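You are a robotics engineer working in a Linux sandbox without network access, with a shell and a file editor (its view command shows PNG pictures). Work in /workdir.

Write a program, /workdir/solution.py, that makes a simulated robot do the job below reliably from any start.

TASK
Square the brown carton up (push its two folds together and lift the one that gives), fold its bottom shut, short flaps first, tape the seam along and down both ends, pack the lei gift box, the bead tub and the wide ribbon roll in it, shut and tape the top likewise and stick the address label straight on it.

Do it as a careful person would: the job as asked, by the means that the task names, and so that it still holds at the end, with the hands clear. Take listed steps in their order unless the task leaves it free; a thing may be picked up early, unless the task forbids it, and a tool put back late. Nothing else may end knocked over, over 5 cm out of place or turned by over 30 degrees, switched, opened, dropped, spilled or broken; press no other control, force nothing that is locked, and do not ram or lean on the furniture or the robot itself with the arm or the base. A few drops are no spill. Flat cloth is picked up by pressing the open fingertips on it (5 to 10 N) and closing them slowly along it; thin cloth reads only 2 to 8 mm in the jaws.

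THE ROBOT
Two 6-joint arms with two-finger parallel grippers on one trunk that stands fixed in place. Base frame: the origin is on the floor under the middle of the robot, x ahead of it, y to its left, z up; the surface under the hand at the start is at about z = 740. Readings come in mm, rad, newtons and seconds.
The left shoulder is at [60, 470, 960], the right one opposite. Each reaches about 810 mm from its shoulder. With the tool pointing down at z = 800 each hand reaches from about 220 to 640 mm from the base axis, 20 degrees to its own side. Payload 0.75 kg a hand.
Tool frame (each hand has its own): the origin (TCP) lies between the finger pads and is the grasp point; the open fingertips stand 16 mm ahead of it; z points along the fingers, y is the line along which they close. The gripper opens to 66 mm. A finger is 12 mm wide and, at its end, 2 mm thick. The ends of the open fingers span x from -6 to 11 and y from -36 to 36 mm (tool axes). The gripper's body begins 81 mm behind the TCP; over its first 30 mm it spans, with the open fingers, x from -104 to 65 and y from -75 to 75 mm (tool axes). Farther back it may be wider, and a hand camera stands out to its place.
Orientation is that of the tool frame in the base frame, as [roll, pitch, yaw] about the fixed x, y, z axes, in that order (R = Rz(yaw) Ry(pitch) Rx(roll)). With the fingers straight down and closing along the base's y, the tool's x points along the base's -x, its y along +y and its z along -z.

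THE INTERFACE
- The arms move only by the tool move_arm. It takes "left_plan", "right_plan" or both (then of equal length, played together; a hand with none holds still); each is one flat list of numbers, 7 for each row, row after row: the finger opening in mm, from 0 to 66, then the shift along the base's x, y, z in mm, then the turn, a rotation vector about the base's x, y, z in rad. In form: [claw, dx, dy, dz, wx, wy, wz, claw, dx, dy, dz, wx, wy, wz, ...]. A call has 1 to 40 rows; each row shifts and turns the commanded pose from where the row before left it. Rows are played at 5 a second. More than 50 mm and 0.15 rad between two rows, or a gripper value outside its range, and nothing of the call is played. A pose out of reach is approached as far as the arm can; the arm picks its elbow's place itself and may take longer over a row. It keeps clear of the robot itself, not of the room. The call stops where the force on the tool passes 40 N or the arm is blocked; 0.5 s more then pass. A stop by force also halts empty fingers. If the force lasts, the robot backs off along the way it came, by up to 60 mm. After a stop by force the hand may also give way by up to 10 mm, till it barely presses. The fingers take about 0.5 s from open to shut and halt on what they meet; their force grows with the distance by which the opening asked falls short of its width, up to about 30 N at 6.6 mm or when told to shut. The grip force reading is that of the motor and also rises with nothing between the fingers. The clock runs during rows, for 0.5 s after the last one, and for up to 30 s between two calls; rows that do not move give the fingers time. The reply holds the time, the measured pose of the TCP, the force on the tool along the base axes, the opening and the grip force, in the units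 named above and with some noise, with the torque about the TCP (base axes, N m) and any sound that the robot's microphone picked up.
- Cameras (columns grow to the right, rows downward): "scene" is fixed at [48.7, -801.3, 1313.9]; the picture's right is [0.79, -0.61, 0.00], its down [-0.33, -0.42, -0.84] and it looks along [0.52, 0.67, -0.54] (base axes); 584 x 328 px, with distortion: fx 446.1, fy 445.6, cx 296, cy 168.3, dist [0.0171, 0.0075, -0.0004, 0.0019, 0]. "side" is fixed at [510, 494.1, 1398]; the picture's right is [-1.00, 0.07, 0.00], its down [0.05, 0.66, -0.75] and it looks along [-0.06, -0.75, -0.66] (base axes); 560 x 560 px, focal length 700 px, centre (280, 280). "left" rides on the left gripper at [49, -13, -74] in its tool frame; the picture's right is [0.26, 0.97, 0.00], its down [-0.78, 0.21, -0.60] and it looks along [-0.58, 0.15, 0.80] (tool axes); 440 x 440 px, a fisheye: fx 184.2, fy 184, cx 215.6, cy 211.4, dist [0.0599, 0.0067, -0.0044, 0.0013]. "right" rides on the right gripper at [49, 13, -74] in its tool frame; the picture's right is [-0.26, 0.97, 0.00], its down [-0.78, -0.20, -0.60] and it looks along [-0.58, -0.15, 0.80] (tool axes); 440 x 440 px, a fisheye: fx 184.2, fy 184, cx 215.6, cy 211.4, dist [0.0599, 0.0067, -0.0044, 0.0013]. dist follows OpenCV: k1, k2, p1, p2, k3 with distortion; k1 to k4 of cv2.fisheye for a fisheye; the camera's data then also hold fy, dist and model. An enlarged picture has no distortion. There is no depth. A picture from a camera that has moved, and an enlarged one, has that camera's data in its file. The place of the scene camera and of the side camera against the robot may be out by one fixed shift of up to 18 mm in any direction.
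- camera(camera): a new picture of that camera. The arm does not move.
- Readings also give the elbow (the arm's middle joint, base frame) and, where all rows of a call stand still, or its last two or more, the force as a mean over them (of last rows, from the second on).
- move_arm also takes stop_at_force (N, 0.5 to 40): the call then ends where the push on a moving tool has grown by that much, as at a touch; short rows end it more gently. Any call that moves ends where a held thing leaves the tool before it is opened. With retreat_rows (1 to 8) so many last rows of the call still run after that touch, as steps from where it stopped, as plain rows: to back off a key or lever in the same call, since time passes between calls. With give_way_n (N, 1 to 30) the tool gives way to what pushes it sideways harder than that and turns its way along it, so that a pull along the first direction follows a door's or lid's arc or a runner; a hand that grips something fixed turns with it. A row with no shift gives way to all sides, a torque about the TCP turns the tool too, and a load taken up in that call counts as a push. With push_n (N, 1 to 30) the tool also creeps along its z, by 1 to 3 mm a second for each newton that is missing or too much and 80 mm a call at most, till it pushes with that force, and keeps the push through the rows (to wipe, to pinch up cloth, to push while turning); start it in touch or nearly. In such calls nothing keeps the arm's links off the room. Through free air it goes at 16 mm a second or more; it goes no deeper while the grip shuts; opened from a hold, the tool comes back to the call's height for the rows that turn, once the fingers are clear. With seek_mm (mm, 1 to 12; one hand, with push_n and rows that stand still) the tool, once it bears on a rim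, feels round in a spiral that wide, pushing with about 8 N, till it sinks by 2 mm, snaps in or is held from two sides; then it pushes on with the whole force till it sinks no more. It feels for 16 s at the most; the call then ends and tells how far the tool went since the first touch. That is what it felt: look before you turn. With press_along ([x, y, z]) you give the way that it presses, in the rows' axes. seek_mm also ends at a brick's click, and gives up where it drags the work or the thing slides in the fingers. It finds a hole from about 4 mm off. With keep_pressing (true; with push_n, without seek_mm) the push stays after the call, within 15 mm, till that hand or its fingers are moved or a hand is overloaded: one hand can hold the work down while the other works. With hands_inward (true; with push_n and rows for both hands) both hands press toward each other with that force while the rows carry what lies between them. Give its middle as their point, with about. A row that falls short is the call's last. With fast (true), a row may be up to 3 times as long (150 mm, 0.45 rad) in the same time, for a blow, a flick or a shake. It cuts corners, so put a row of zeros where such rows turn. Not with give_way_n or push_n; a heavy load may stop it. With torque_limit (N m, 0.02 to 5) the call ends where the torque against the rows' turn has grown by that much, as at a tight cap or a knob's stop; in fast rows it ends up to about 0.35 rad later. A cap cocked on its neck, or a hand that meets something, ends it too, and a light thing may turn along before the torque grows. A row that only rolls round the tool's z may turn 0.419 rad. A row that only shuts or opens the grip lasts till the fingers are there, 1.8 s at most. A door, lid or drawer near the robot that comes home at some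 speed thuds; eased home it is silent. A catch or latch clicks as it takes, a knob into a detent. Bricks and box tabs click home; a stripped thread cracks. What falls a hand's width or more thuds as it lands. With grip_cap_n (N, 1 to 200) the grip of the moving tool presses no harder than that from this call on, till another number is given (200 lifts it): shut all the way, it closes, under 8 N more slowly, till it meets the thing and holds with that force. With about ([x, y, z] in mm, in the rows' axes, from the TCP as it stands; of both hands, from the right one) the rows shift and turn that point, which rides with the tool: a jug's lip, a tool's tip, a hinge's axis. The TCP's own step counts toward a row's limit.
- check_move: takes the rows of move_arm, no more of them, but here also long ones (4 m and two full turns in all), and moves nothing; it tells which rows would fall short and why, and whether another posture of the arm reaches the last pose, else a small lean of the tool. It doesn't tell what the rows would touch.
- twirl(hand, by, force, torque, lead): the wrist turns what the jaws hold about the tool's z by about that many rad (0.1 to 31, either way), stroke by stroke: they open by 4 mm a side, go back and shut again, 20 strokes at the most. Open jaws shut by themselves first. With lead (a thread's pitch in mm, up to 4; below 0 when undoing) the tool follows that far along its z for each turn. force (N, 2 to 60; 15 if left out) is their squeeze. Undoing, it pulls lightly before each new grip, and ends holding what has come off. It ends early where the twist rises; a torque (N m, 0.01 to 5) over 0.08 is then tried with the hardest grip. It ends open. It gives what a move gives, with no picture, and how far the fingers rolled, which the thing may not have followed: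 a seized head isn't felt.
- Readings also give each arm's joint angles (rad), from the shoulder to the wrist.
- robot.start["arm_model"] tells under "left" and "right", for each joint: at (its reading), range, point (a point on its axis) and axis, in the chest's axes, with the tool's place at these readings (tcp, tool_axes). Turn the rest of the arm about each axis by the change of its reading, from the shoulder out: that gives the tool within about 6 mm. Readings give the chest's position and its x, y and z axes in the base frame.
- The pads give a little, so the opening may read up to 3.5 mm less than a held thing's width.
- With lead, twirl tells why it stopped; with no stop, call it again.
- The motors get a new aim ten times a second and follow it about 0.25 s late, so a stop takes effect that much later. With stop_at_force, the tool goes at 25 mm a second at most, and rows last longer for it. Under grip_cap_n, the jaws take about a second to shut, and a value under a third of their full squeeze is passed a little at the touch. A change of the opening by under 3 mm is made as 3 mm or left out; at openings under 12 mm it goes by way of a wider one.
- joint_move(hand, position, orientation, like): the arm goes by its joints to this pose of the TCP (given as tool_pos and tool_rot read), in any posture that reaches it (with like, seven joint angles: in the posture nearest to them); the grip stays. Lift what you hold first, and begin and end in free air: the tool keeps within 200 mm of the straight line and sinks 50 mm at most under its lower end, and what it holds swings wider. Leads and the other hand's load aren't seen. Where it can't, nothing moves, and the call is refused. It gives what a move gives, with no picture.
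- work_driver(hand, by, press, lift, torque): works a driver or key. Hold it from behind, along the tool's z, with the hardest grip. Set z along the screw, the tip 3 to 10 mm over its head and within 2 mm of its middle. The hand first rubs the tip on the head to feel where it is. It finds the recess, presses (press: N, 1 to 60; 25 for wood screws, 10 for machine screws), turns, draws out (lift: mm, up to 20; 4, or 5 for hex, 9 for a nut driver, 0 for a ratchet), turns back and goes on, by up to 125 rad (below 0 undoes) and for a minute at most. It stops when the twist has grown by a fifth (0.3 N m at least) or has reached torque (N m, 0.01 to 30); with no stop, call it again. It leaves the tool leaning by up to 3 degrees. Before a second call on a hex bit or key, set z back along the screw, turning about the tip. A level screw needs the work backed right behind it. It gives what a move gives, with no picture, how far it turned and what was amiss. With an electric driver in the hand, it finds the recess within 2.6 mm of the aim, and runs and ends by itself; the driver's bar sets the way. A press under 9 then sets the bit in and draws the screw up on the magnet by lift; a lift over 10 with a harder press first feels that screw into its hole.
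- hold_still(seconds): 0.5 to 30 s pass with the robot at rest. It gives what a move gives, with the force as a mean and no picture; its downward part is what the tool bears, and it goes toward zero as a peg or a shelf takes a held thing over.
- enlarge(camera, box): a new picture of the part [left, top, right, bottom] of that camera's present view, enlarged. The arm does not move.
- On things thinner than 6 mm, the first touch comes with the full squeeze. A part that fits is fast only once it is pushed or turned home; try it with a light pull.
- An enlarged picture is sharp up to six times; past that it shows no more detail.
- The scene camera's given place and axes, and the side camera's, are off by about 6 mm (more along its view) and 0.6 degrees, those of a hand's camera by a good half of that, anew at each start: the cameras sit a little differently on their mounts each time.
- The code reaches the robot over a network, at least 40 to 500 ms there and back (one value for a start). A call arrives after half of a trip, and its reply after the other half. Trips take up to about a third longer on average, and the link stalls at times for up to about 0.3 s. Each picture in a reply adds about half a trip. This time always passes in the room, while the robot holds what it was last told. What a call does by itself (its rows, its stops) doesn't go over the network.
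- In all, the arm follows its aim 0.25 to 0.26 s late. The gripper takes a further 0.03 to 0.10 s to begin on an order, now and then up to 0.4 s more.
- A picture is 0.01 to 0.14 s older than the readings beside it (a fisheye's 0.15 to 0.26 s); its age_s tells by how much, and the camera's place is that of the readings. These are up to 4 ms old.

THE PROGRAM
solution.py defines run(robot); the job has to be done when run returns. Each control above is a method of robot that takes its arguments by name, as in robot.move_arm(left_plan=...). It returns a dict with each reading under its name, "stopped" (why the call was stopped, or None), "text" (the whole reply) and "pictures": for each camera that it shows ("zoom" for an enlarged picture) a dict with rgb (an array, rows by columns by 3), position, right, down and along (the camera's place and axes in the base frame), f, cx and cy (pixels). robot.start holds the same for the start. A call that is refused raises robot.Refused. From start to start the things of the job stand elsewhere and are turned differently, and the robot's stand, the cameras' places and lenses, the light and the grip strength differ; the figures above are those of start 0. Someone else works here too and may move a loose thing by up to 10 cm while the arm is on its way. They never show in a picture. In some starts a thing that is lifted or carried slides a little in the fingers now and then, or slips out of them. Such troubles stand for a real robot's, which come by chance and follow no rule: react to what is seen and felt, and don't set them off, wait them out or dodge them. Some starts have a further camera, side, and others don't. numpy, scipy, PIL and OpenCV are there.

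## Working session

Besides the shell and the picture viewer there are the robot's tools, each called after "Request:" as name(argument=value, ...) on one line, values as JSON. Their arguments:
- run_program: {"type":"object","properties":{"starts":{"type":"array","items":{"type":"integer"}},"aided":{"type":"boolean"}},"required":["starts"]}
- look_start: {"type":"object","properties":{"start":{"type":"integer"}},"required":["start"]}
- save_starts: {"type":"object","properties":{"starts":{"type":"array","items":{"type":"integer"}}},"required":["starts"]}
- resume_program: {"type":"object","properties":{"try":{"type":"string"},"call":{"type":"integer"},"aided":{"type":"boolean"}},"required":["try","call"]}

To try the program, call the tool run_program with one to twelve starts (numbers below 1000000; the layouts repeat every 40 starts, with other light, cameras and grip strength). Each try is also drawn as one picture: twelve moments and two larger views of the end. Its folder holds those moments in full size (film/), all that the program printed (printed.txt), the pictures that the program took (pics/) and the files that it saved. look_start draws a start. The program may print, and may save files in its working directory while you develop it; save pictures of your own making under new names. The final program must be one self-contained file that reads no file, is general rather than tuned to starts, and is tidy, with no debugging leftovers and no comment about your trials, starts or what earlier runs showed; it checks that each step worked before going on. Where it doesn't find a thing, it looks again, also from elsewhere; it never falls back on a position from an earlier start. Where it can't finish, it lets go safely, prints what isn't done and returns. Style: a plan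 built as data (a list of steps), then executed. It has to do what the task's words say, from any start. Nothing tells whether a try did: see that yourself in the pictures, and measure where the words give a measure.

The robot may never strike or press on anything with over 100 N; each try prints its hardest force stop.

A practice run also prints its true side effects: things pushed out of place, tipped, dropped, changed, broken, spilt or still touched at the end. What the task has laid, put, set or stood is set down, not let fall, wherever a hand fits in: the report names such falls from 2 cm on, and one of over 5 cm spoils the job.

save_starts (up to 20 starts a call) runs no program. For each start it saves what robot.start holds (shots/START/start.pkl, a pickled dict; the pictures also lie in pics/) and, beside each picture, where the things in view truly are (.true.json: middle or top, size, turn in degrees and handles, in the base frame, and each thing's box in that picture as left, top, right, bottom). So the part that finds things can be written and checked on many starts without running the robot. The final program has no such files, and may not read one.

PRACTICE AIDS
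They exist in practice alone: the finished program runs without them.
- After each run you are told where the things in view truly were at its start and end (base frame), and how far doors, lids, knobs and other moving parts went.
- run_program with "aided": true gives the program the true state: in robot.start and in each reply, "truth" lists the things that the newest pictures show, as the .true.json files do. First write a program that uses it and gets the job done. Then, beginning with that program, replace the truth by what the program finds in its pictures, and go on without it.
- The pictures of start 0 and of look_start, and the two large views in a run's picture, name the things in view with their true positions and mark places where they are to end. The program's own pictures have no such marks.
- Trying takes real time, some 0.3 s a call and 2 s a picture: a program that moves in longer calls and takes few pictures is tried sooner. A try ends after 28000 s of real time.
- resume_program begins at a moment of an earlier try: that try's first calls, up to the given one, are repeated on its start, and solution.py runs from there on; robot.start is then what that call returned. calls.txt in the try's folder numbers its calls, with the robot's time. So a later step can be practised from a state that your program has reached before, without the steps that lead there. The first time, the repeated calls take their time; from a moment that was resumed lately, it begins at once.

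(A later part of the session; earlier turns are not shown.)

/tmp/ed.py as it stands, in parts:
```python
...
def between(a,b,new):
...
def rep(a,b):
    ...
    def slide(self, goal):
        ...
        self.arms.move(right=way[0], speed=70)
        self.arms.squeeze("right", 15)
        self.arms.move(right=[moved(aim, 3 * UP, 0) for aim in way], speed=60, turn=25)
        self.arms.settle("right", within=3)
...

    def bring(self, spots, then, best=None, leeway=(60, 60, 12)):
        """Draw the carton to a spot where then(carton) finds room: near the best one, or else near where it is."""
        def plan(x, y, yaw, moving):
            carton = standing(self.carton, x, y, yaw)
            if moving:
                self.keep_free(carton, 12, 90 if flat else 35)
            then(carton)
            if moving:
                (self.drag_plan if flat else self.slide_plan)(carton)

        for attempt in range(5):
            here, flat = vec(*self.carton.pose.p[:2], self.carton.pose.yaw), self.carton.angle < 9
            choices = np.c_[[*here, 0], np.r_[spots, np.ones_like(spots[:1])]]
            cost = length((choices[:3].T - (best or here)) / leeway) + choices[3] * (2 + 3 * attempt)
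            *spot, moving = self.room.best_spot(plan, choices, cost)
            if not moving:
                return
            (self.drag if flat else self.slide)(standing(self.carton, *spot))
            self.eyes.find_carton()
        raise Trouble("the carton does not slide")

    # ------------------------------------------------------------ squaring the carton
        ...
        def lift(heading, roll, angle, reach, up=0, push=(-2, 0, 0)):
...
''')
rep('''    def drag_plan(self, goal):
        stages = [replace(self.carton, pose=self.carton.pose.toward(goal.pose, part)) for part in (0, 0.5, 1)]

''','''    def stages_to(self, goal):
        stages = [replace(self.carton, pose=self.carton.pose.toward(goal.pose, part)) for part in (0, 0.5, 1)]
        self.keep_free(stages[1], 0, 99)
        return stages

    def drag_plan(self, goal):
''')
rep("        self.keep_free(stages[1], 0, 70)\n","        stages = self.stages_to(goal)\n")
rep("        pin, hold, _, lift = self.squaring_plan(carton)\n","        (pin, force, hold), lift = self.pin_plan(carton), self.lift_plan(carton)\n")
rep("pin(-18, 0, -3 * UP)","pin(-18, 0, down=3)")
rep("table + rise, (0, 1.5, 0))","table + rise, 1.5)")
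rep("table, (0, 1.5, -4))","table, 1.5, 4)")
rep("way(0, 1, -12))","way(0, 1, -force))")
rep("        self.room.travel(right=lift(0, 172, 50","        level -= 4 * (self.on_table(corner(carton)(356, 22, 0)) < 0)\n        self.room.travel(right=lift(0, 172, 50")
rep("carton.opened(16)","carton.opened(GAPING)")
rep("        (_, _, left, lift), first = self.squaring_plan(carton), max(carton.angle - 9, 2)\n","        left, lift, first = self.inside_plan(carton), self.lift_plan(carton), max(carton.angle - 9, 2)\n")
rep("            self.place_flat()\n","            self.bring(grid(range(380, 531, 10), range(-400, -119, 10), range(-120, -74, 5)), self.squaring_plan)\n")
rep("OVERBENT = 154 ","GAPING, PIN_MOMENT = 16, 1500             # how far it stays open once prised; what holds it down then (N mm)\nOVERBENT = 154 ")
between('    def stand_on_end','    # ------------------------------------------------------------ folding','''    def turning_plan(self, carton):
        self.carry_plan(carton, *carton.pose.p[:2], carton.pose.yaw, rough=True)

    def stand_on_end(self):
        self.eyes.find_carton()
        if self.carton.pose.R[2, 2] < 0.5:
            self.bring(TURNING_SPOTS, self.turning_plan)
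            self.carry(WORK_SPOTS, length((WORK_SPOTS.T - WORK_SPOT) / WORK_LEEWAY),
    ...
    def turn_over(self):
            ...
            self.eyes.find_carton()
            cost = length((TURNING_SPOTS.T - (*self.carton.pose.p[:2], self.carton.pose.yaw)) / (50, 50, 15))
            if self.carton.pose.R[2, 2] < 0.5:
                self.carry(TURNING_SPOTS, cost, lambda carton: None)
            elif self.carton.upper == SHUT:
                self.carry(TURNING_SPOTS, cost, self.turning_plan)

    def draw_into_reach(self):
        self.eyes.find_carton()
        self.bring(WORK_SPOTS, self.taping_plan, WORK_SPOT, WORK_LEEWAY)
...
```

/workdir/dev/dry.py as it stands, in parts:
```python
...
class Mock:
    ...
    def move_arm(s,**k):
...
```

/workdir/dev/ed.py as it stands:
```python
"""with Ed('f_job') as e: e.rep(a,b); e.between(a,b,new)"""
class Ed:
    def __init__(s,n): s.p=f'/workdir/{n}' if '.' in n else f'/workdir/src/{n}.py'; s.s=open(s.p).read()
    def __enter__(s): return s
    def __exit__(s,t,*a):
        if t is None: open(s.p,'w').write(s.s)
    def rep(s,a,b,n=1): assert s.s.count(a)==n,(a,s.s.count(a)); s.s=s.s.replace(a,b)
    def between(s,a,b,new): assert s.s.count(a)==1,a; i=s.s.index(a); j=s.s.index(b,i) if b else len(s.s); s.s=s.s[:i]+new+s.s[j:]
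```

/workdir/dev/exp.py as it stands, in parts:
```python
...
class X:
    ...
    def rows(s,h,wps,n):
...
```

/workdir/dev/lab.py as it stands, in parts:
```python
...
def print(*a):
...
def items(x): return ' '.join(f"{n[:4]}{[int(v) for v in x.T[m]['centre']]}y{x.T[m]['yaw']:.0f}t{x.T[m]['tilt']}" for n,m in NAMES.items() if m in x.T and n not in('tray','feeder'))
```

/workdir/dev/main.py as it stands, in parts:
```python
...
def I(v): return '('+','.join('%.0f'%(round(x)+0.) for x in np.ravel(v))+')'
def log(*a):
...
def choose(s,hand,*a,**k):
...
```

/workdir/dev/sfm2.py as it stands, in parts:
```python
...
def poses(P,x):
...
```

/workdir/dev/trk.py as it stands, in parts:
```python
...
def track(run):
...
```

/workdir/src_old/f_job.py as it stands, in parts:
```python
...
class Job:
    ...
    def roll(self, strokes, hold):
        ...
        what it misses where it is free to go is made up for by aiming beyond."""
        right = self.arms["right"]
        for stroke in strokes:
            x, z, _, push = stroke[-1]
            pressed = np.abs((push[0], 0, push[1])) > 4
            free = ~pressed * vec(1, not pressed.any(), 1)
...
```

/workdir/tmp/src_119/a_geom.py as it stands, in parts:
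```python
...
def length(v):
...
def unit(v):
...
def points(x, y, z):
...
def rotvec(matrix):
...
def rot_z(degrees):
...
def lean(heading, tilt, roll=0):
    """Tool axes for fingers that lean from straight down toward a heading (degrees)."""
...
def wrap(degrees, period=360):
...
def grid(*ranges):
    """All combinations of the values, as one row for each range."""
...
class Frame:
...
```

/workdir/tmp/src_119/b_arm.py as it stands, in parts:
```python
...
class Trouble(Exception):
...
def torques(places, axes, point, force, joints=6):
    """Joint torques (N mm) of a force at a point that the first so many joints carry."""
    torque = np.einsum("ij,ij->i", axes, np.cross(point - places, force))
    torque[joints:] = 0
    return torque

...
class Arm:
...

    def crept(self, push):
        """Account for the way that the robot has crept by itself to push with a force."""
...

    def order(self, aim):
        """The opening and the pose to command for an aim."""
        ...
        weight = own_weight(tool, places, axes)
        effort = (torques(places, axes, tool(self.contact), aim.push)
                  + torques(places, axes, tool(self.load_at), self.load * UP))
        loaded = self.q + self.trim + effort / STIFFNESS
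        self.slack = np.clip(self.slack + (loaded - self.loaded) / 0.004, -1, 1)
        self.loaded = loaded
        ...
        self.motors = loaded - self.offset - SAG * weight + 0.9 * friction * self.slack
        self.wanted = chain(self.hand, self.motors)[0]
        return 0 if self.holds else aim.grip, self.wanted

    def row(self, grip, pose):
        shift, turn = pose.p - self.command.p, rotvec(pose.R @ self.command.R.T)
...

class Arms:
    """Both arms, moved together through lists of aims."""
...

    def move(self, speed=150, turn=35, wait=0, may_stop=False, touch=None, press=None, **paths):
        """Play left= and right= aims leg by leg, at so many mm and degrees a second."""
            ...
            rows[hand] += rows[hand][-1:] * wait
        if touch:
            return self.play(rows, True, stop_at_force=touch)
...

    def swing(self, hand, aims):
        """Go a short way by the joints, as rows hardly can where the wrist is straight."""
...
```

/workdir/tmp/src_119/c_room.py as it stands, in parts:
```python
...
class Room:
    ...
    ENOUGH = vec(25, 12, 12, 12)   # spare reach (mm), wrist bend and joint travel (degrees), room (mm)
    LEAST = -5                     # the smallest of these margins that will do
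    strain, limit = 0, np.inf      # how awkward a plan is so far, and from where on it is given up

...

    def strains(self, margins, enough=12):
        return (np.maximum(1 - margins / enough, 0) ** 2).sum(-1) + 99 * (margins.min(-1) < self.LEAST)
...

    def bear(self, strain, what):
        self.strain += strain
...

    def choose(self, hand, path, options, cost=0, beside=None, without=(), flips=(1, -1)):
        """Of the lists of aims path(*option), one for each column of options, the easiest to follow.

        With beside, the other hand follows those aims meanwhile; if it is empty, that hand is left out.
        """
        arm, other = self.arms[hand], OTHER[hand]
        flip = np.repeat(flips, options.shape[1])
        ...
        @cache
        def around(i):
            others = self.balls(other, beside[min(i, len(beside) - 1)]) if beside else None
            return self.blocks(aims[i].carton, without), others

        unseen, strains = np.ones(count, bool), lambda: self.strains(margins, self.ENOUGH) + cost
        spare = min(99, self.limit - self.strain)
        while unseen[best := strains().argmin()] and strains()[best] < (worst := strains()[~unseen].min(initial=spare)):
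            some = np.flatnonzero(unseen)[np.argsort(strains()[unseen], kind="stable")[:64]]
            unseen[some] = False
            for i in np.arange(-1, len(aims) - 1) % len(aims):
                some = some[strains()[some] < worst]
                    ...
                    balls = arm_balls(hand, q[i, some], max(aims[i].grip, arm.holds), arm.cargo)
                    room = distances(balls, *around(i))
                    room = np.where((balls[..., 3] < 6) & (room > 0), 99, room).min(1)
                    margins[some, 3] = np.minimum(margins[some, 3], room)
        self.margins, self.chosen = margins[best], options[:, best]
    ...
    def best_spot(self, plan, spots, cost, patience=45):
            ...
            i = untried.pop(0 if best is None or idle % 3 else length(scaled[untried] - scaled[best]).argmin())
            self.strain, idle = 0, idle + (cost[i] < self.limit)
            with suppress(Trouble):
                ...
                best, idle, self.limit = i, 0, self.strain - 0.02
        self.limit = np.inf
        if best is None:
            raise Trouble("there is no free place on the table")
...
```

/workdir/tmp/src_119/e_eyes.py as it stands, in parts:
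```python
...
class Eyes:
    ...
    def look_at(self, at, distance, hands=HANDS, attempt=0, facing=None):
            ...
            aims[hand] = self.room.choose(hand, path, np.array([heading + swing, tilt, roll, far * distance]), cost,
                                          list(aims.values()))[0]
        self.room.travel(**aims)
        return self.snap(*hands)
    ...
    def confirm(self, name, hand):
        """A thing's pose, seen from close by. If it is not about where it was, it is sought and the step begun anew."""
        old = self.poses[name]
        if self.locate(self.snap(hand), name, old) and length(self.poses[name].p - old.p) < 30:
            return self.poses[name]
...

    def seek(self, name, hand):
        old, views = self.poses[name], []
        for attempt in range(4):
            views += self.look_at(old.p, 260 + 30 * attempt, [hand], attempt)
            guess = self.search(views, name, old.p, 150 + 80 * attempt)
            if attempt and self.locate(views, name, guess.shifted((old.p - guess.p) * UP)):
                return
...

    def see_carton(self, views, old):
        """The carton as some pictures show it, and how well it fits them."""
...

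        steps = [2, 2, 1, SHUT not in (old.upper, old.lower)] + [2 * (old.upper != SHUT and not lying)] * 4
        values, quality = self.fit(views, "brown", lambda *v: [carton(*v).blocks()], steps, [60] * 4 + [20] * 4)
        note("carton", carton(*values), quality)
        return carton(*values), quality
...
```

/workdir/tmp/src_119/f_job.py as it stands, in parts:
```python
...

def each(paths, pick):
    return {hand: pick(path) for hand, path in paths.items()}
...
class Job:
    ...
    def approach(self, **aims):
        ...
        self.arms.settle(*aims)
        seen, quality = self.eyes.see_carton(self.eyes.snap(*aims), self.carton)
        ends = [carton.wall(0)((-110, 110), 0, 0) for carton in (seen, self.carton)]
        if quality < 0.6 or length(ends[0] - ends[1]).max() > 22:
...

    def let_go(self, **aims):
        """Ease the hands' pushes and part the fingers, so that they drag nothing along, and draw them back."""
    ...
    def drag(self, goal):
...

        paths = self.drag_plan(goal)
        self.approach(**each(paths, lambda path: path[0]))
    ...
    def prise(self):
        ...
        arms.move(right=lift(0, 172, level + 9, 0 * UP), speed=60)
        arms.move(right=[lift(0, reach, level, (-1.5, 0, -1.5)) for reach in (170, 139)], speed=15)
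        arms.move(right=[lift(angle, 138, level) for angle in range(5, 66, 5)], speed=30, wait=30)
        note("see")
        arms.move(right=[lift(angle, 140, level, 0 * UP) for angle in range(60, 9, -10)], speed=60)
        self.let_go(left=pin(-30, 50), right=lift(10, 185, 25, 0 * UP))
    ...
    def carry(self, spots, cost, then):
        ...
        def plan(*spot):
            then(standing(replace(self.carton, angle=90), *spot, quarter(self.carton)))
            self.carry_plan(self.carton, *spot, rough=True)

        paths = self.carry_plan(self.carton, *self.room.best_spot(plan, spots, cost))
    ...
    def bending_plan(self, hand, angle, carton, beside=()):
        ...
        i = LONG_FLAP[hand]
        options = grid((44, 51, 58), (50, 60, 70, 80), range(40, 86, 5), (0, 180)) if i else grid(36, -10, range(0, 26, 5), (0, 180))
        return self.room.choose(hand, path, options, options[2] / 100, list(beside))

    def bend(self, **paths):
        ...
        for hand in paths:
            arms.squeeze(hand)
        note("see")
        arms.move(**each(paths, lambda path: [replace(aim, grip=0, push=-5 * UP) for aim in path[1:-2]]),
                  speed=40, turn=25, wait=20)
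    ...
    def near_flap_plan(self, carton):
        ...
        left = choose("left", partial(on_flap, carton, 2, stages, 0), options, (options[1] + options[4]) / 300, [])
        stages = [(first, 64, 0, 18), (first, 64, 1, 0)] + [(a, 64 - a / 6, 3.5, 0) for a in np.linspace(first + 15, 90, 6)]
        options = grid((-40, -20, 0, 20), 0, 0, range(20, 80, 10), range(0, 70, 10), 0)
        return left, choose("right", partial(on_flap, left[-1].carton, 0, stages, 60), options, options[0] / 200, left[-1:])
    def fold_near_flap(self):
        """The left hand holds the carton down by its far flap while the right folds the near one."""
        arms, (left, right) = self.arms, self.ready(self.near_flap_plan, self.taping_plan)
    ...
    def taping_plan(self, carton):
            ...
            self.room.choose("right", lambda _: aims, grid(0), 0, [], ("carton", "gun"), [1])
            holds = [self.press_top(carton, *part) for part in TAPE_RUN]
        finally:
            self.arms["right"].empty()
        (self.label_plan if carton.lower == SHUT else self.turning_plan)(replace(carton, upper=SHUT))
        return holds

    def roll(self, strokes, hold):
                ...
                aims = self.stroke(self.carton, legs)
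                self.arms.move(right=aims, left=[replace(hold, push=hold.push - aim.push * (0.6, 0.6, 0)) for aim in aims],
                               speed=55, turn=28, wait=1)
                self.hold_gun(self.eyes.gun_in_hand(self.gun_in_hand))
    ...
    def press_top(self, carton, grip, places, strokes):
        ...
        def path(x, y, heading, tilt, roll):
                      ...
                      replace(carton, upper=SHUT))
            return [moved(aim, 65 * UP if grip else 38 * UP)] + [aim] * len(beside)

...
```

View /workdir/tmp/m.png

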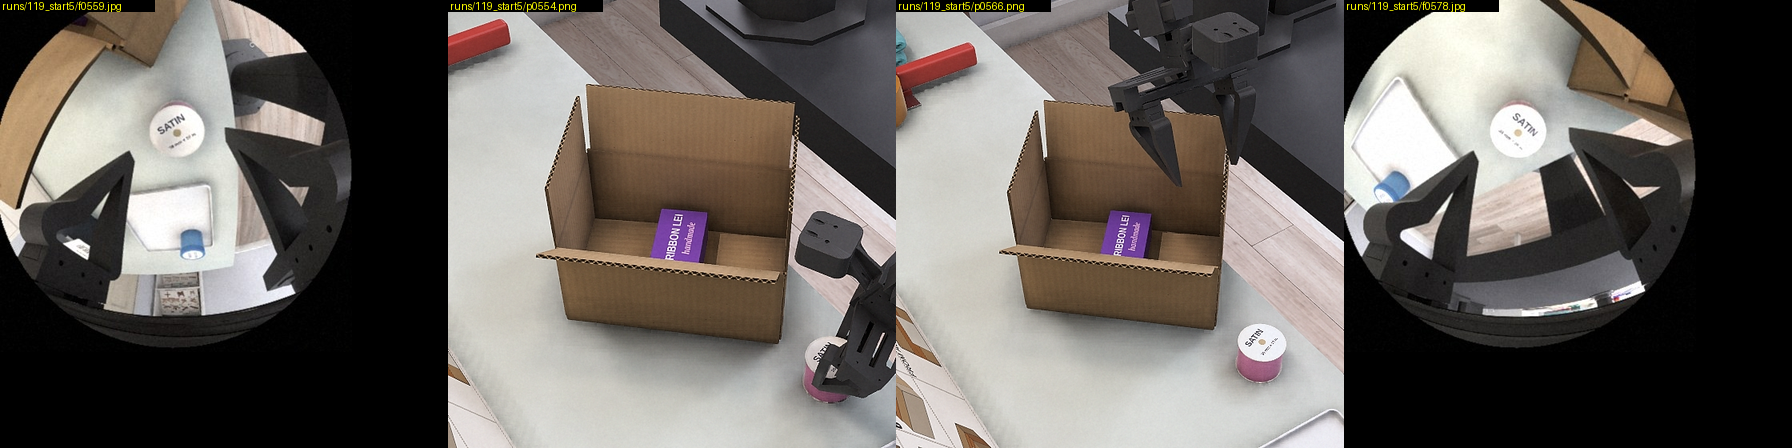

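```bash
cd /workdir && grep -l 'STOP stopped in row 1[2-6] (right hand): the force' runs/11*/log.txt; cat > tmp/t2.py <<'EOF'
import sys,glob; sys.path.insert(0,'/workdir/dev')
from main import *
def load(run):
    out={}
    with open(f'{run}/track.pkl','rb') as f:
        while True:
            try: t=pickle.load(f); out[t[0]]=t
            except EOFError: return out
for run in sorted(glob.glob('/workdir/runs/11[579]_*')):
    L=open(run+'/log.txt').read().split('\n'); pins=[l.split() for l in L if ' pin ' in l]
    if not pins: continue
    T=load(run)
    for p in pins:
        if not(1.2<float(p[-1])<5 and float(p[-2])<9): continue
        n=int(p[0])+4
        while T[n][1]!='move_arm' or abs(T[n][3]['right'][1][2]+1.5)>.1 and not T[n][2]['stopped']: n+=1
        _,name,r,A=T[n]; pose,push,grip,off,cmd,_=A['right']
        q=np.delete(r['right_joint angles'],2); P=chain('right',q+off)[0]; low=min((P(2,s*25,16) for s in(1,-1)),key=lambda v:v[2])
        print(run[14:],'lev',p[3],'STOP' if r['stopped'] else '    ','F',I(r['right_force']),'lag',I(P.p-pose.p),'low',I(low),'tilt %.1f'%np.degrees(np.arccos(-P.R[2,2])),'xz %.2f'%P.R[2,0],'q',I(np.degrees(q+off)))
EOF
python3 tmp/t2.py
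```

```text
runs/110_start6/log.txt
runs/111_start6/log.txt
runs/115_start6/log.txt
runs/119_start1/log.txt
runs/119_start6/log.txt
runs/119_start8/log.txt
115_start0 lev -1.3      F (-3,-9,11) lag (6,-8,0) low (308,-417,740) tilt 56.0 xz -0.01 q (-28,32,145,79,56,-88)
115_start11 lev -1.1      F (-2,-10,8) lag (5,-8,1) low (278,-436,741) tilt 55.5 xz -0.01 q (-29,33,138,53,61,-81)
115_start27 lev -1.2      F (-4,-11,12) lag (7,-11,1) low (327,-293,741) tilt 56.1 xz 0.01 q (4,32,145,107,55,-86)
115_start33 lev 2.5      F (-1,-5,3) lag (1,-3,0) low (325,-338,744) tilt 56.1 xz 0.00 q (-7,32,142,88,56,-82)
115_start6 lev -0.3 STOP F (0,0,1) lag (5,-9,2) low (310,-374,742) tilt 56.0 xz -0.00 q (-17,32,148,91,56,-90)
115_start6 lev -0.4      F (-3,-6,7) lag (3,-2,2) low (306,-360,743) tilt 56.5 xz 0.00 q (-14,32,150,96,57,-92)
117_start0 lev -1.2      F (-3,-10,11) lag (3,-8,1) low (303,-416,740) tilt 56.1 xz -0.01 q (-28,32,146,79,56,-88)
117_start11 lev -1.0      F (-3,-10,6) lag (2,-8,1) low (276,-435,741) tilt 55.6 xz 0.00 q (-30,33,138,53,61,-81)
117_start13 lev -0.6      F (-5,-4,3) lag (-1,-4,-1) low (263,-398,736) tilt 55.6 xz 0.02 q (-19,34,137,51,61,-81)
117_start27 lev -1.6      F (-10,-18,20) lag (9,-15,0) low (340,-300,740) tilt 56.4 xz 0.01 q (2,33,142,104,55,-84)
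117_start33 lev 3.2      F (0,0,1) lag (-2,0,0) low (322,-334,745) tilt 56.1 xz 0.00 q (-7,32,142,88,56,-82)
117_start6 lev -0.4      F (-4,-11,14) lag (5,-9,1) low (315,-375,742) tilt 56.0 xz -0.00 q (-17,32,147,91,56,-89)
119_start0 lev -1.3      F (0,-9,9) lag (8,-11,1) low (309,-418,740) tilt 56.2 xz -0.01 q (-28,33,145,79,57,-88)
119_start1 lev -2.6 STOP F (2,2,3) lag (1,-23,2) low (288,-362,741) tilt 56.4 xz 0.02 q (-15,33,145,79,57,-86)
119_start1 lev -2.5      F (-4,-10,10) lag (4,-6,2) low (294,-344,741) tilt 56.1 xz 0.00 q (-10,32,145,82,56,-86)
119_start11 lev -0.5      F (-4,-10,9) lag (4,-11,1) low (315,-421,742) tilt 55.4 xz 0.00 q (-27,32,143,77,56,-84)
119_start13 lev -0.7      F (1,-2,-2) lag (-1,1,0) low (275,-406,737) tilt 56.2 xz -0.00 q (-25,34,141,62,58,-85)
119_start2 lev -1.2      F (-2,-9,11) lag (5,-8,1) low (326,-348,741) tilt 56.4 xz -0.00 q (-10,33,142,88,56,-84)
119_start3 lev 3.0      F (-2,-2,2) lag (1,-2,0) low (318,-322,744) tilt 55.8 xz -0.00 q (-3,31,146,98,55,-87)
119_start33 lev 3.6      F (0,-3,2) lag (0,0,0) low (328,-334,745) tilt 55.9 xz -0.00 q (-6,32,141,88,56,-81)
119_start4 lev 2.5      F (-4,-4,4) lag (4,-5,1) low (323,-303,744) tilt 56.4 xz 0.00 q (3,32,148,113,56,-90)
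119_start5 lev -1.6      F (-3,-6,7) lag (2,-3,1) low (351,-310,741) tilt 56.4 xz 0.00 q (-1,34,136,91,56,-78)
119_start6 lev -0.8 STOP F (2,1,2) lag (2,-14,2) low (305,-377,742) tilt 56.6 xz -0.00 q (-19,32,149,90,57,-91)
119_start6 lev -1.0      F (-2,-6,4) lag (3,-3,2) low (306,-363,742) tilt 56.4 xz 0.00 q (-15,32,149,93,56,-91)
119_start7 lev -1.2      F (0,-1,1) lag (3,0,2) low (305,-304,742) tilt 56.4 xz 0.00 q (2,32,149,108,57,-92)
119_start8 lev -0.9 STOP F (0,1,2) lag (5,-12,1) low (308,-329,741) tilt 56.5 xz 0.00 q (-5,32,150,104,57,-93)
119_start8 lev -0.8      F (-2,-2,5) lag (2,-1,2) low (306,-318,742) tilt 56.4 xz 0.00 q (-2,32,150,105,57,-92)
```

```bash
cd /workdir && cat > tmp/e2.py <<'EOF'
from ed import *
with Ed('b_arm') as e:
    e.rep('''    torque = np.einsum("ij,ij->i", axes, np.cross(point - places, force))
    torque[joints:] = 0
''','''    torque = np.einsum("i...j,i...j->...i", axes, np.cross(point - places, force))
    torque[..., joints:] = 0
''')
    e.rep('''    def order(self, aim):''','''    def pushing(self, q, push):
        """The joint angles that are commanded to push with a force in a posture."""
        tool, places, axes = chain(self.hand, q)
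        return q + torques(places, axes, tool(self.contact), push) / STIFFNESS

    def order(self, aim):''')
    e.between('''        effort = (torques(''','''        self.slack = np.clip''','''        load = torques(places, axes, tool(self.load_at), self.load * UP)
        loaded = self.pushing(self.q, aim.push) + self.trim + load / STIFFNESS
''')
    e.between('''    def row(self, grip, pose):''','''class Arms:''','''    def rows(self, orders):
        rows, self.sent = [], [self.command]
        for grip, pose in orders:
            shift, turn = pose.p - self.command.p, rotvec(pose.R @ self.command.R.T)
            shift *= min(1, 49.5 / (length(shift) + 1e-9))
            turn *= min(1, 0.149 / (length(turn) + 1e-9))
            self.command = Frame(self.command.p + shift, rot(turn) @ self.command.R)
            self.sent.append(self.command)
            rows += [float(v) for v in (grip, *shift, *turn)]
        return rows

    def cut_short(self, row, missing):
        """Account for a call that ended so many mm before the end of a row."""
        before, after = self.sent[row - 1:row + 1]
        self.command = after.toward(before, min(missing / (length(after.p - before.p) + 1e-6), 1))
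        self.rebase()


''')
    e.between('''    def crept(self, push):''','''    def pushing(''','')
    e.rep('''wait=0, may_stop=False, touch=None, press=None, **paths''','''wait=0, **paths''')
    e.between('''        if touch:''','''    def swing(''','''        self.play(rows)

    def play(self, orders, **options):
        """Send orders as rows. An empty hand that has only brushed past something goes on."""
        while any(orders.values()):
            reply = self.robot.move_arm(**options, **{f"{hand}_plan": self[hand].rows(some[:40])
                                                      for hand, some in orders.items()})
            stop, short = reply["stopped"], {key.split()[0]: reply[key] for key in reply if "out of reach" in key}
            brushed = re.search(r"row (\\d+) \\((\\w+) hand\\): the held thing left", stop or "")
            brushed = brushed and not self[brushed[2]].holds and int(brushed[1])
            for hand, arm in self.arm.items():
                arm.read(reply)
                if stop and hand not in orders:
                    arm.command = arm.reading
                    self.robot.move_arm(**{f"{hand}_plan": arm.rows([arm.order(arm.aim)] * 2)})
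                elif brushed:
                    arm.command = arm.reading
                elif stop:
                    arm.restart(orders[hand][0][0])
                elif short and hand in orders:
                    missing = re.search(r"short by ([\\d.]+)", str(short.get(hand)))
                    arm.cut_short(int(re.search(r"\\d+", str(short))[0]), float(missing[1]) if missing else 0)
            if (stop or short) and not brushed:
                raise Trouble(f"a move ended early: {stop or short}")
            orders = {hand: some[min(brushed, len(some) - 1) if brushed else 40:] for hand, some in orders.items()}

''')
    e.rep('''        self.wanted = chain(self.hand, self.motors)[0]
        return 0 if self.holds else aim.grip, self.wanted
''','''        return 0 if self.holds else aim.grip, chain(self.hand, self.motors)[0]
''')
with Ed('c_room') as e:
    e.rep('''    LEAST = -5                     # the smallest of these margins that will do
''','''    SAFE, BARE = vec(-3, -5, -3, -5), vec(-7, -7, -6.5, -8)   # the least of these to plan on, and to make do with
    least = BARE
''')
    e.between('''    def strains(self, margins, enough=12):''','''    def bear(''','''    def strains(self, margins):
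        return (np.maximum(1 - margins / self.ENOUGH, 0) ** 2).sum(-1) + 99 * (margins < self.least).any(-1)

    def allow(self, room, what):
        self.bear(self.strains(vec(99, 99, 99, room)), what)

''')
    e.rep('''without=(), flips=(1, -1)):''','''without=(), flips=(1, -1), tips=-9):''')
    e.rep('''that hand is left out.
''','''that hand is left out.
        The fingertips may touch things, unless tips gives the room for them to keep.
''')
    e.between('''        def around(i):''','''        unseen, strains''','''        def around(i):
            """What is in the way of an aim, and the other arm as commanded, which the robot itself keeps clear of."""
            blocks = self.blocks(aims[i].carton, without)
            if not beside:
                return blocks, None, None
            aim = beside[min(i, len(beside) - 1)]
            commanded = self.arms[other].pushing(posture(other, aim.pose, aim.flip)[0], aim.push)
            return blocks, self.balls(other, aim), arm_balls(other, commanded, aim.grip)

''')
    e.between('''                    room = distances(balls, *around(i))''','''                    margins[some, 3] =''','''                    balls[..., 3] = np.maximum(balls[..., 3], tips)
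                    room = distances(balls, *around(i)[:2])
                    room = np.where((balls[..., 3] < 6) & (room > 0), 99, room).min(1)
                    if beside and np.any(aims[i].push):
                        balls = arm_balls(hand, arm.pushing(q[i, some], aims[i].push), aims[i].grip)
                        room = np.minimum(room, distances(balls, [], around(i)[2]).min(1) + 6)
''')
    e.rep('''            self.strain, idle = 0, idle + (cost[i] < self.limit)''','''            self.strain, self.least, idle = 0, self.SAFE, idle + (cost[i] < self.limit)''')
    e.rep('''        self.limit = np.inf
        if best''','''        self.limit, self.least = np.inf, self.BARE
        if best''')
with Ed('e_eyes') as e:
    e.rep('''                                          list(aims.values()))[0]
        self.room.travel''','''                                          list(aims.values()), tips=20)[0]
        self.room.travel''')
    e.between('''        old = self.poses[name]
        if self.locate(self.snap(hand)''','''    def seek(''','''        old, aim = self.poses[name], self.arms[hand].aim
        if not self.locate(self.snap(hand), name, old) or length(self.poses[name].p - old.p) > 30:
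            self.seek(name, hand)
            if length(self.poses[name].p - old.p) > 30 or abs(wrap(self.poses[name].yaw - old.yaw, 180)) > 20:
                raise Trouble(f"the {name} was not where it had been")
            self.room.travel(**{hand: aim})
        return self.poses[name]

''')
    e.rep('''guess.shifted((old.p - guess.p) * UP)):''','''Frame(guess.p + (old.p - guess.p) * UP, guess.R if turns else old.R)):''')
    e.rep('''        old, views = self.poses[name], []
''','''        old, views, turns = self.poses[name], [], len(SHAPES[name].yaws) > 1
''')
    e.rep('''    def see_carton(self, views, old):''','''    def see_carton(self, views, old, rigid=False, hidden_by=()):''')
    e.between('''        steps = [2, 2, 1, SHUT not in''','''        note("carton"''','''        limp, loose = SHUT not in (old.upper, old.lower), old.upper != SHUT and not lying
        values, quality = self.fit(views, "brown", lambda *v: [carton(*v).blocks() + list(hidden_by)],
                                   [2, 2, 1, limp and not rigid] + [2 * (loose and not rigid)] * 4, [60] * 4 + [20] * 4)
''')
with Ed('f_job') as e:
    e.rep('''        seen, quality = self.eyes.see_carton(self.eyes.snap(*aims), self.carton)
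''','''        right = self.arms["right"]
        tape = posed(right.pose @ self.gun_in_hand, SHAPES["gun"].bulk[:1]) if right.load else ()
        seen, quality = self.eyes.see_carton(self.eyes.snap(*aims), self.carton, True, tape)
''')
    e.between('''    def drag_plan(self, goal):''','''        paths = self.drag_plan(goal)''','''    def drag_plan(self, goal):
        def path(along, across, heading, tilt):
            pose = touching(points(along, across, height), lean(heading, tilt), -UP)
            aims = [Aim(corner(carton) @ pose, 50, -9 * UP, carton) if flat
                    else Aim(Frame(carton.pose.p, rot_z(carton.pose.yaw)) @ pose, 30, -7 * UP, carton) for carton in stages]
            return [moved(aims[0], 50 * UP)] + aims + [moved(aims[-1], 50 * UP)]

        stages, flat, both = self.stages_to(goal), goal.angle < 9, abs(goal.pose.yaw - self.carton.pose.yaw) > 0.01
        if flat:
            height, left, right = 8, ((28, 60), (35, 80, 130)), (205 if both else 180, 126)
        else:
            behind = 30 * unit(self.carton.pose.p - goal.pose.p + 1e-6) @ rot_z(goal.pose.yaw)[:, 1]
            height, left, right = TOP if goal.pose.R[2, 2] > 0.5 else SIDE, ((-85, -65), behind), (80 * both, behind)
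        paths, options = {}, grid(*left, range(-15, 76, 15), (0, 12, 24, 36))
        if both:
            paths["left"] = self.room.choose("left", path, options, options.T @ (1, -1, 0, 3) / 300, [], flips=[1])
        options = grid(*right, range(90, 181, 15), (0, 10, 20))
        paths["right"] = self.room.choose("right", path, options, options.T @ (0, 0, -1, 3) / 300,
                                          paths.get("left", []), flips=[1])
        return paths

    def drag(self, goal):
        """Press the flat or shut carton and draw it over the table; it takes both hands to turn it."""
        def drawing(path):
            pull = 0.39 * length(path[1].push) * unit(path[-2].pose.p - path[1].pose.p + 1e-6)
            return [replace(aim, push=aim.push + pull) for aim in path[1:-1]]

''')
    e.rep('''        self.arms.squeeze("right", 15)
''','''        self.pinch("right", 15)
''')
    e.rep('''            arms.squeeze(hand)
        note("see")
''','''            self.pinch(hand)
''')
    e.rep('''    def let_go(self, **aims):''','''    def pinch(self, hand, force=200):
        if not 1.2 < self.arms.squeeze(hand, force) < 9:
            raise Trouble("the flap is not in the fingers")

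    def let_go(self, **aims):''')
    e.between('''            if moving:
                self.keep_free(carton, *(0, 90)''','''            choices = np.c_''','''            if moving:
                self.keep_free(carton, *(0, 90) if flat else (12, 35))
            self.room.least = Room.SAFE if moving else Room.BARE
            then(carton)
            self.room.least = Room.BARE
            if moving:
                (self.drag_plan if pressing else self.slide_plan)(carton)

        flat = self.carton.angle < 9
        pressing = flat or self.carton.upper == SHUT
        for attempt in range(5):
            here = vec(*self.carton.pose.p[:2], self.carton.pose.yaw)
''')
    e.rep('(self.drag if flat else self.slide)(standing','(self.drag if pressing else self.slide)(standing')
    e.rep('''[lift(0, reach, level, (-1.5, 0, -1.5)) for reach in (170, 139)]''','''[lift(0, 170, level, (-1.5, 0, -1.5)), lift(0, 142, level, (-1.5, 0, -0.5))]''')
    e.rep('''            self.carry_plan(self.carton, *spot, rough=True)
''','''            self.room.least = Room.BARE
            self.carry_plan(self.carton, *spot, rough=True)
''')
    e.between('''            cost = length((TURNING_SPOTS.T''','''        self.eyes.find_carton()

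    # ------------------------------------------------------------ folding''','''            if self.carton.upper == SHUT:
                self.bring(TURNING_SPOTS, self.turning_plan)
                cost = length((TURNING_SPOTS.T - (*self.carton.pose.p[:2], self.carton.pose.yaw)) / (250, 250, 80))
                self.carry(TURNING_SPOTS, cost, lambda carton: carton.upper == SHUT and self.turning_plan(carton))
''')
    e.rep('''        options = grid((44, 51, 58), (50, 60, 70, 80), range(40, 86, 5), (0, 180)) if i else grid(36, -10, range(0, 26, 5), (0, 180))
''','''        if hand == "right":
            options = grid(36, -10, range(0, 26, 5), (0, 180))
        else:
            options = grid((52, 58), (60, 70, 80), range(25, 86 if carton.upper[3] > 60 else 46, 5), (0, 180))
''')
    e.rep('''        stages = [(first, 64, 0, 18), (first, 64, 1, 0)] + [(a, 64 - a / 6, 3.5, 0) for a in np.linspace(first + 15, 90, 6)]
        options = grid((-40, -20, 0, 20), 0, 0,''','''        stages = [(first, *stage) for stage in ((40, 0, 20), (5, 0, 1), (10, 0, 6), (64, 0, 6), (64, 1, 0))]
        stages += [(a, 64 - a / 6, 3.5, 0) for a in np.linspace(first + 15, 90, 6)]
        options = grid((-45, -30), 0, 0,''')
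    e.between('''        """The left hand holds the carton down by its far flap''','''        note("see")
        self.let_go(left=moved(left[-1], self.carton''','''        """The right hand backs the carton while the left presses the far flap shut, and then folds the near one."""
        arms, (left, (over, backing, *right)) = self.arms, self.ready(self.near_flap_plan, self.taping_plan)
        self.approach(left=left[0], right=over)
        arms.move(right=backing, speed=45)
        arms.move(left=left[1:], right=[replace(backing, push=-aim.push * (1, 1, 0)) for aim in left[1:]], speed=45)
        note("lag", length(arms["left"].pose(TIP) - left[-1].pose(TIP)))
        if length(arms["left"].pose(TIP) - left[-1].pose(TIP)) > 24:
            raise Trouble("the far flap has not shut")
        arms.move(right=right, left=[replace(left[-1], push=left[-1].push - aim.push * (1, 1, 0)) for aim in right],
                  speed=45, wait=20)
''')
    e.rep('''        (self.label_plan if carton.lower == SHUT else self.turning_plan)(replace(carton, upper=SHUT))
        return holds
''','')
    e.rep('''            holds = [self.press_top(carton, *part) for part in TAPE_RUN]''','''            return [self.press_top(carton, *part) for part in TAPE_RUN]''')
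    e.rep('''+ [aim] * len(beside)''','''+ [countering(aim, stroke) for stroke in beside]''')
    e.rep('''left=[replace(hold, push=hold.push - aim.push * (0.6, 0.6, 0)) for aim in aims],
                               speed=55''','''left=[countering(hold, aim) for aim in aims], speed=55''')
    e.rep('''def each(paths, pick):''','''def countering(hold, aim):
    """A hold that takes up its share of the other hand's push."""
    return replace(hold, push=hold.push - aim.push * (0.6, 0.6, 0))


def each(paths, pick):''')
    e.rep('''        self.eyes.find_carton()
        self.room.travel(right=PARKED["right"], left=self.label_plan(self.carton)[0][0])''','''        self.room.travel(right=PARKED["right"], left=self.ready(self.label_plan)[0][0])''')
EOF
PYTHONPATH=dev python3 tmp/e2.py && grep -n 'may_stop\|touch=\|press=\|\.row(\|\.wanted' src/*.py; cat > tmp/t3.py <<'EOF'
import sys,glob; sys.path.insert(0,'/workdir/dev')
from main import *
for run in sorted(glob.glob('/workdir/runs/11[79]_*')):
    out=[]
    with open(f'{run}/track.pkl','rb') as f:
        while True:
            try: n,name,r,A=pickle.load(f)
            except EOFError: break
            if name!='move_arm' or A['left'][1][2]>-15: continue
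            B=[arm_balls(h,posture(h,A[h][4],np.sign(r[h+'_joint angles'][5]))[0],min(A[h][2],66)) for h in HANDS]
            B2=[arm_balls(h,posture(h,A[h][4],np.sign(r[h+'_joint angles'][5]))[0]+A[h][3],min(A[h][2],66)) for h in HANDS]
            out.append((round(distances(B[0],[],B[1]).min()),round(distances(B2[0],[],B2[1]).min()),n,int(distances(B[0],[],B[1]).argmin()),int(distances(B[1],[],B[0]).argmin()),*['SHORT' for k in r if 'out of reach' in k]))
    print(run[14:],*sorted(out)[:2],*[o for o in out if len(o)>5])
EOF
python3 tmp/t3.py
```

```text
117_start0 (-12, 0, 461, 68, 50) (-5, 1, 464, 68, 50)
117_start11 (34, 22, 390, 68, 50) (34, 24, 387, 69, 50)
117_start13
117_start27 (6, 19, 419, 68, 50) (6, 24, 416, 68, 50)
117_start33 (-25, -39, 863, 68, 50, 'SHORT', 'SHORT') (-6, -20, 860, 68, 50) (-25, -39, 863, 68, 50, 'SHORT', 'SHORT')
117_start6 (-3, -2, 770, 68, 50) (1, 3, 767, 69, 50)
119_start0 (-7, 6, 381, 68, 50) (-3, 5, 384, 67, 50)
119_start1 (31, 44, 315, 13, 0) (82, 96, 314, 58, 0)
119_start11 (36, 24, 401, 68, 50) (40, 26, 398, 68, 50)
119_start13 (139, 132, 189, 53, 39) (139, 140, 193, 53, 1)
119_start2 (23, 23, 455, 68, 50) (26, 26, 458, 68, 50)
119_start3 (48, 39, 275, 10, 0) (87, 77, 274, 35, 0)
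119_start33 (6, -6, 361, 69, 50) (7, -8, 364, 68, 50)
119_start4 (-13, -8, 357, 68, 50) (-9, -8, 360, 68, 50)
119_start5 (28, 19, 409, 68, 50) (31, 23, 406, 69, 50)
119_start6 (47, 42, 320, 12, 0) (85, 84, 319, 35, 0)
119_start7 (-8, -14, 363, 69, 50, 'SHORT') (22, 13, 362, 70, 50) (-8, -14, 363, 69, 50, 'SHORT')
119_start8 (27, 37, 332, 58, 8) (81, 88, 331, 58, 1)
```

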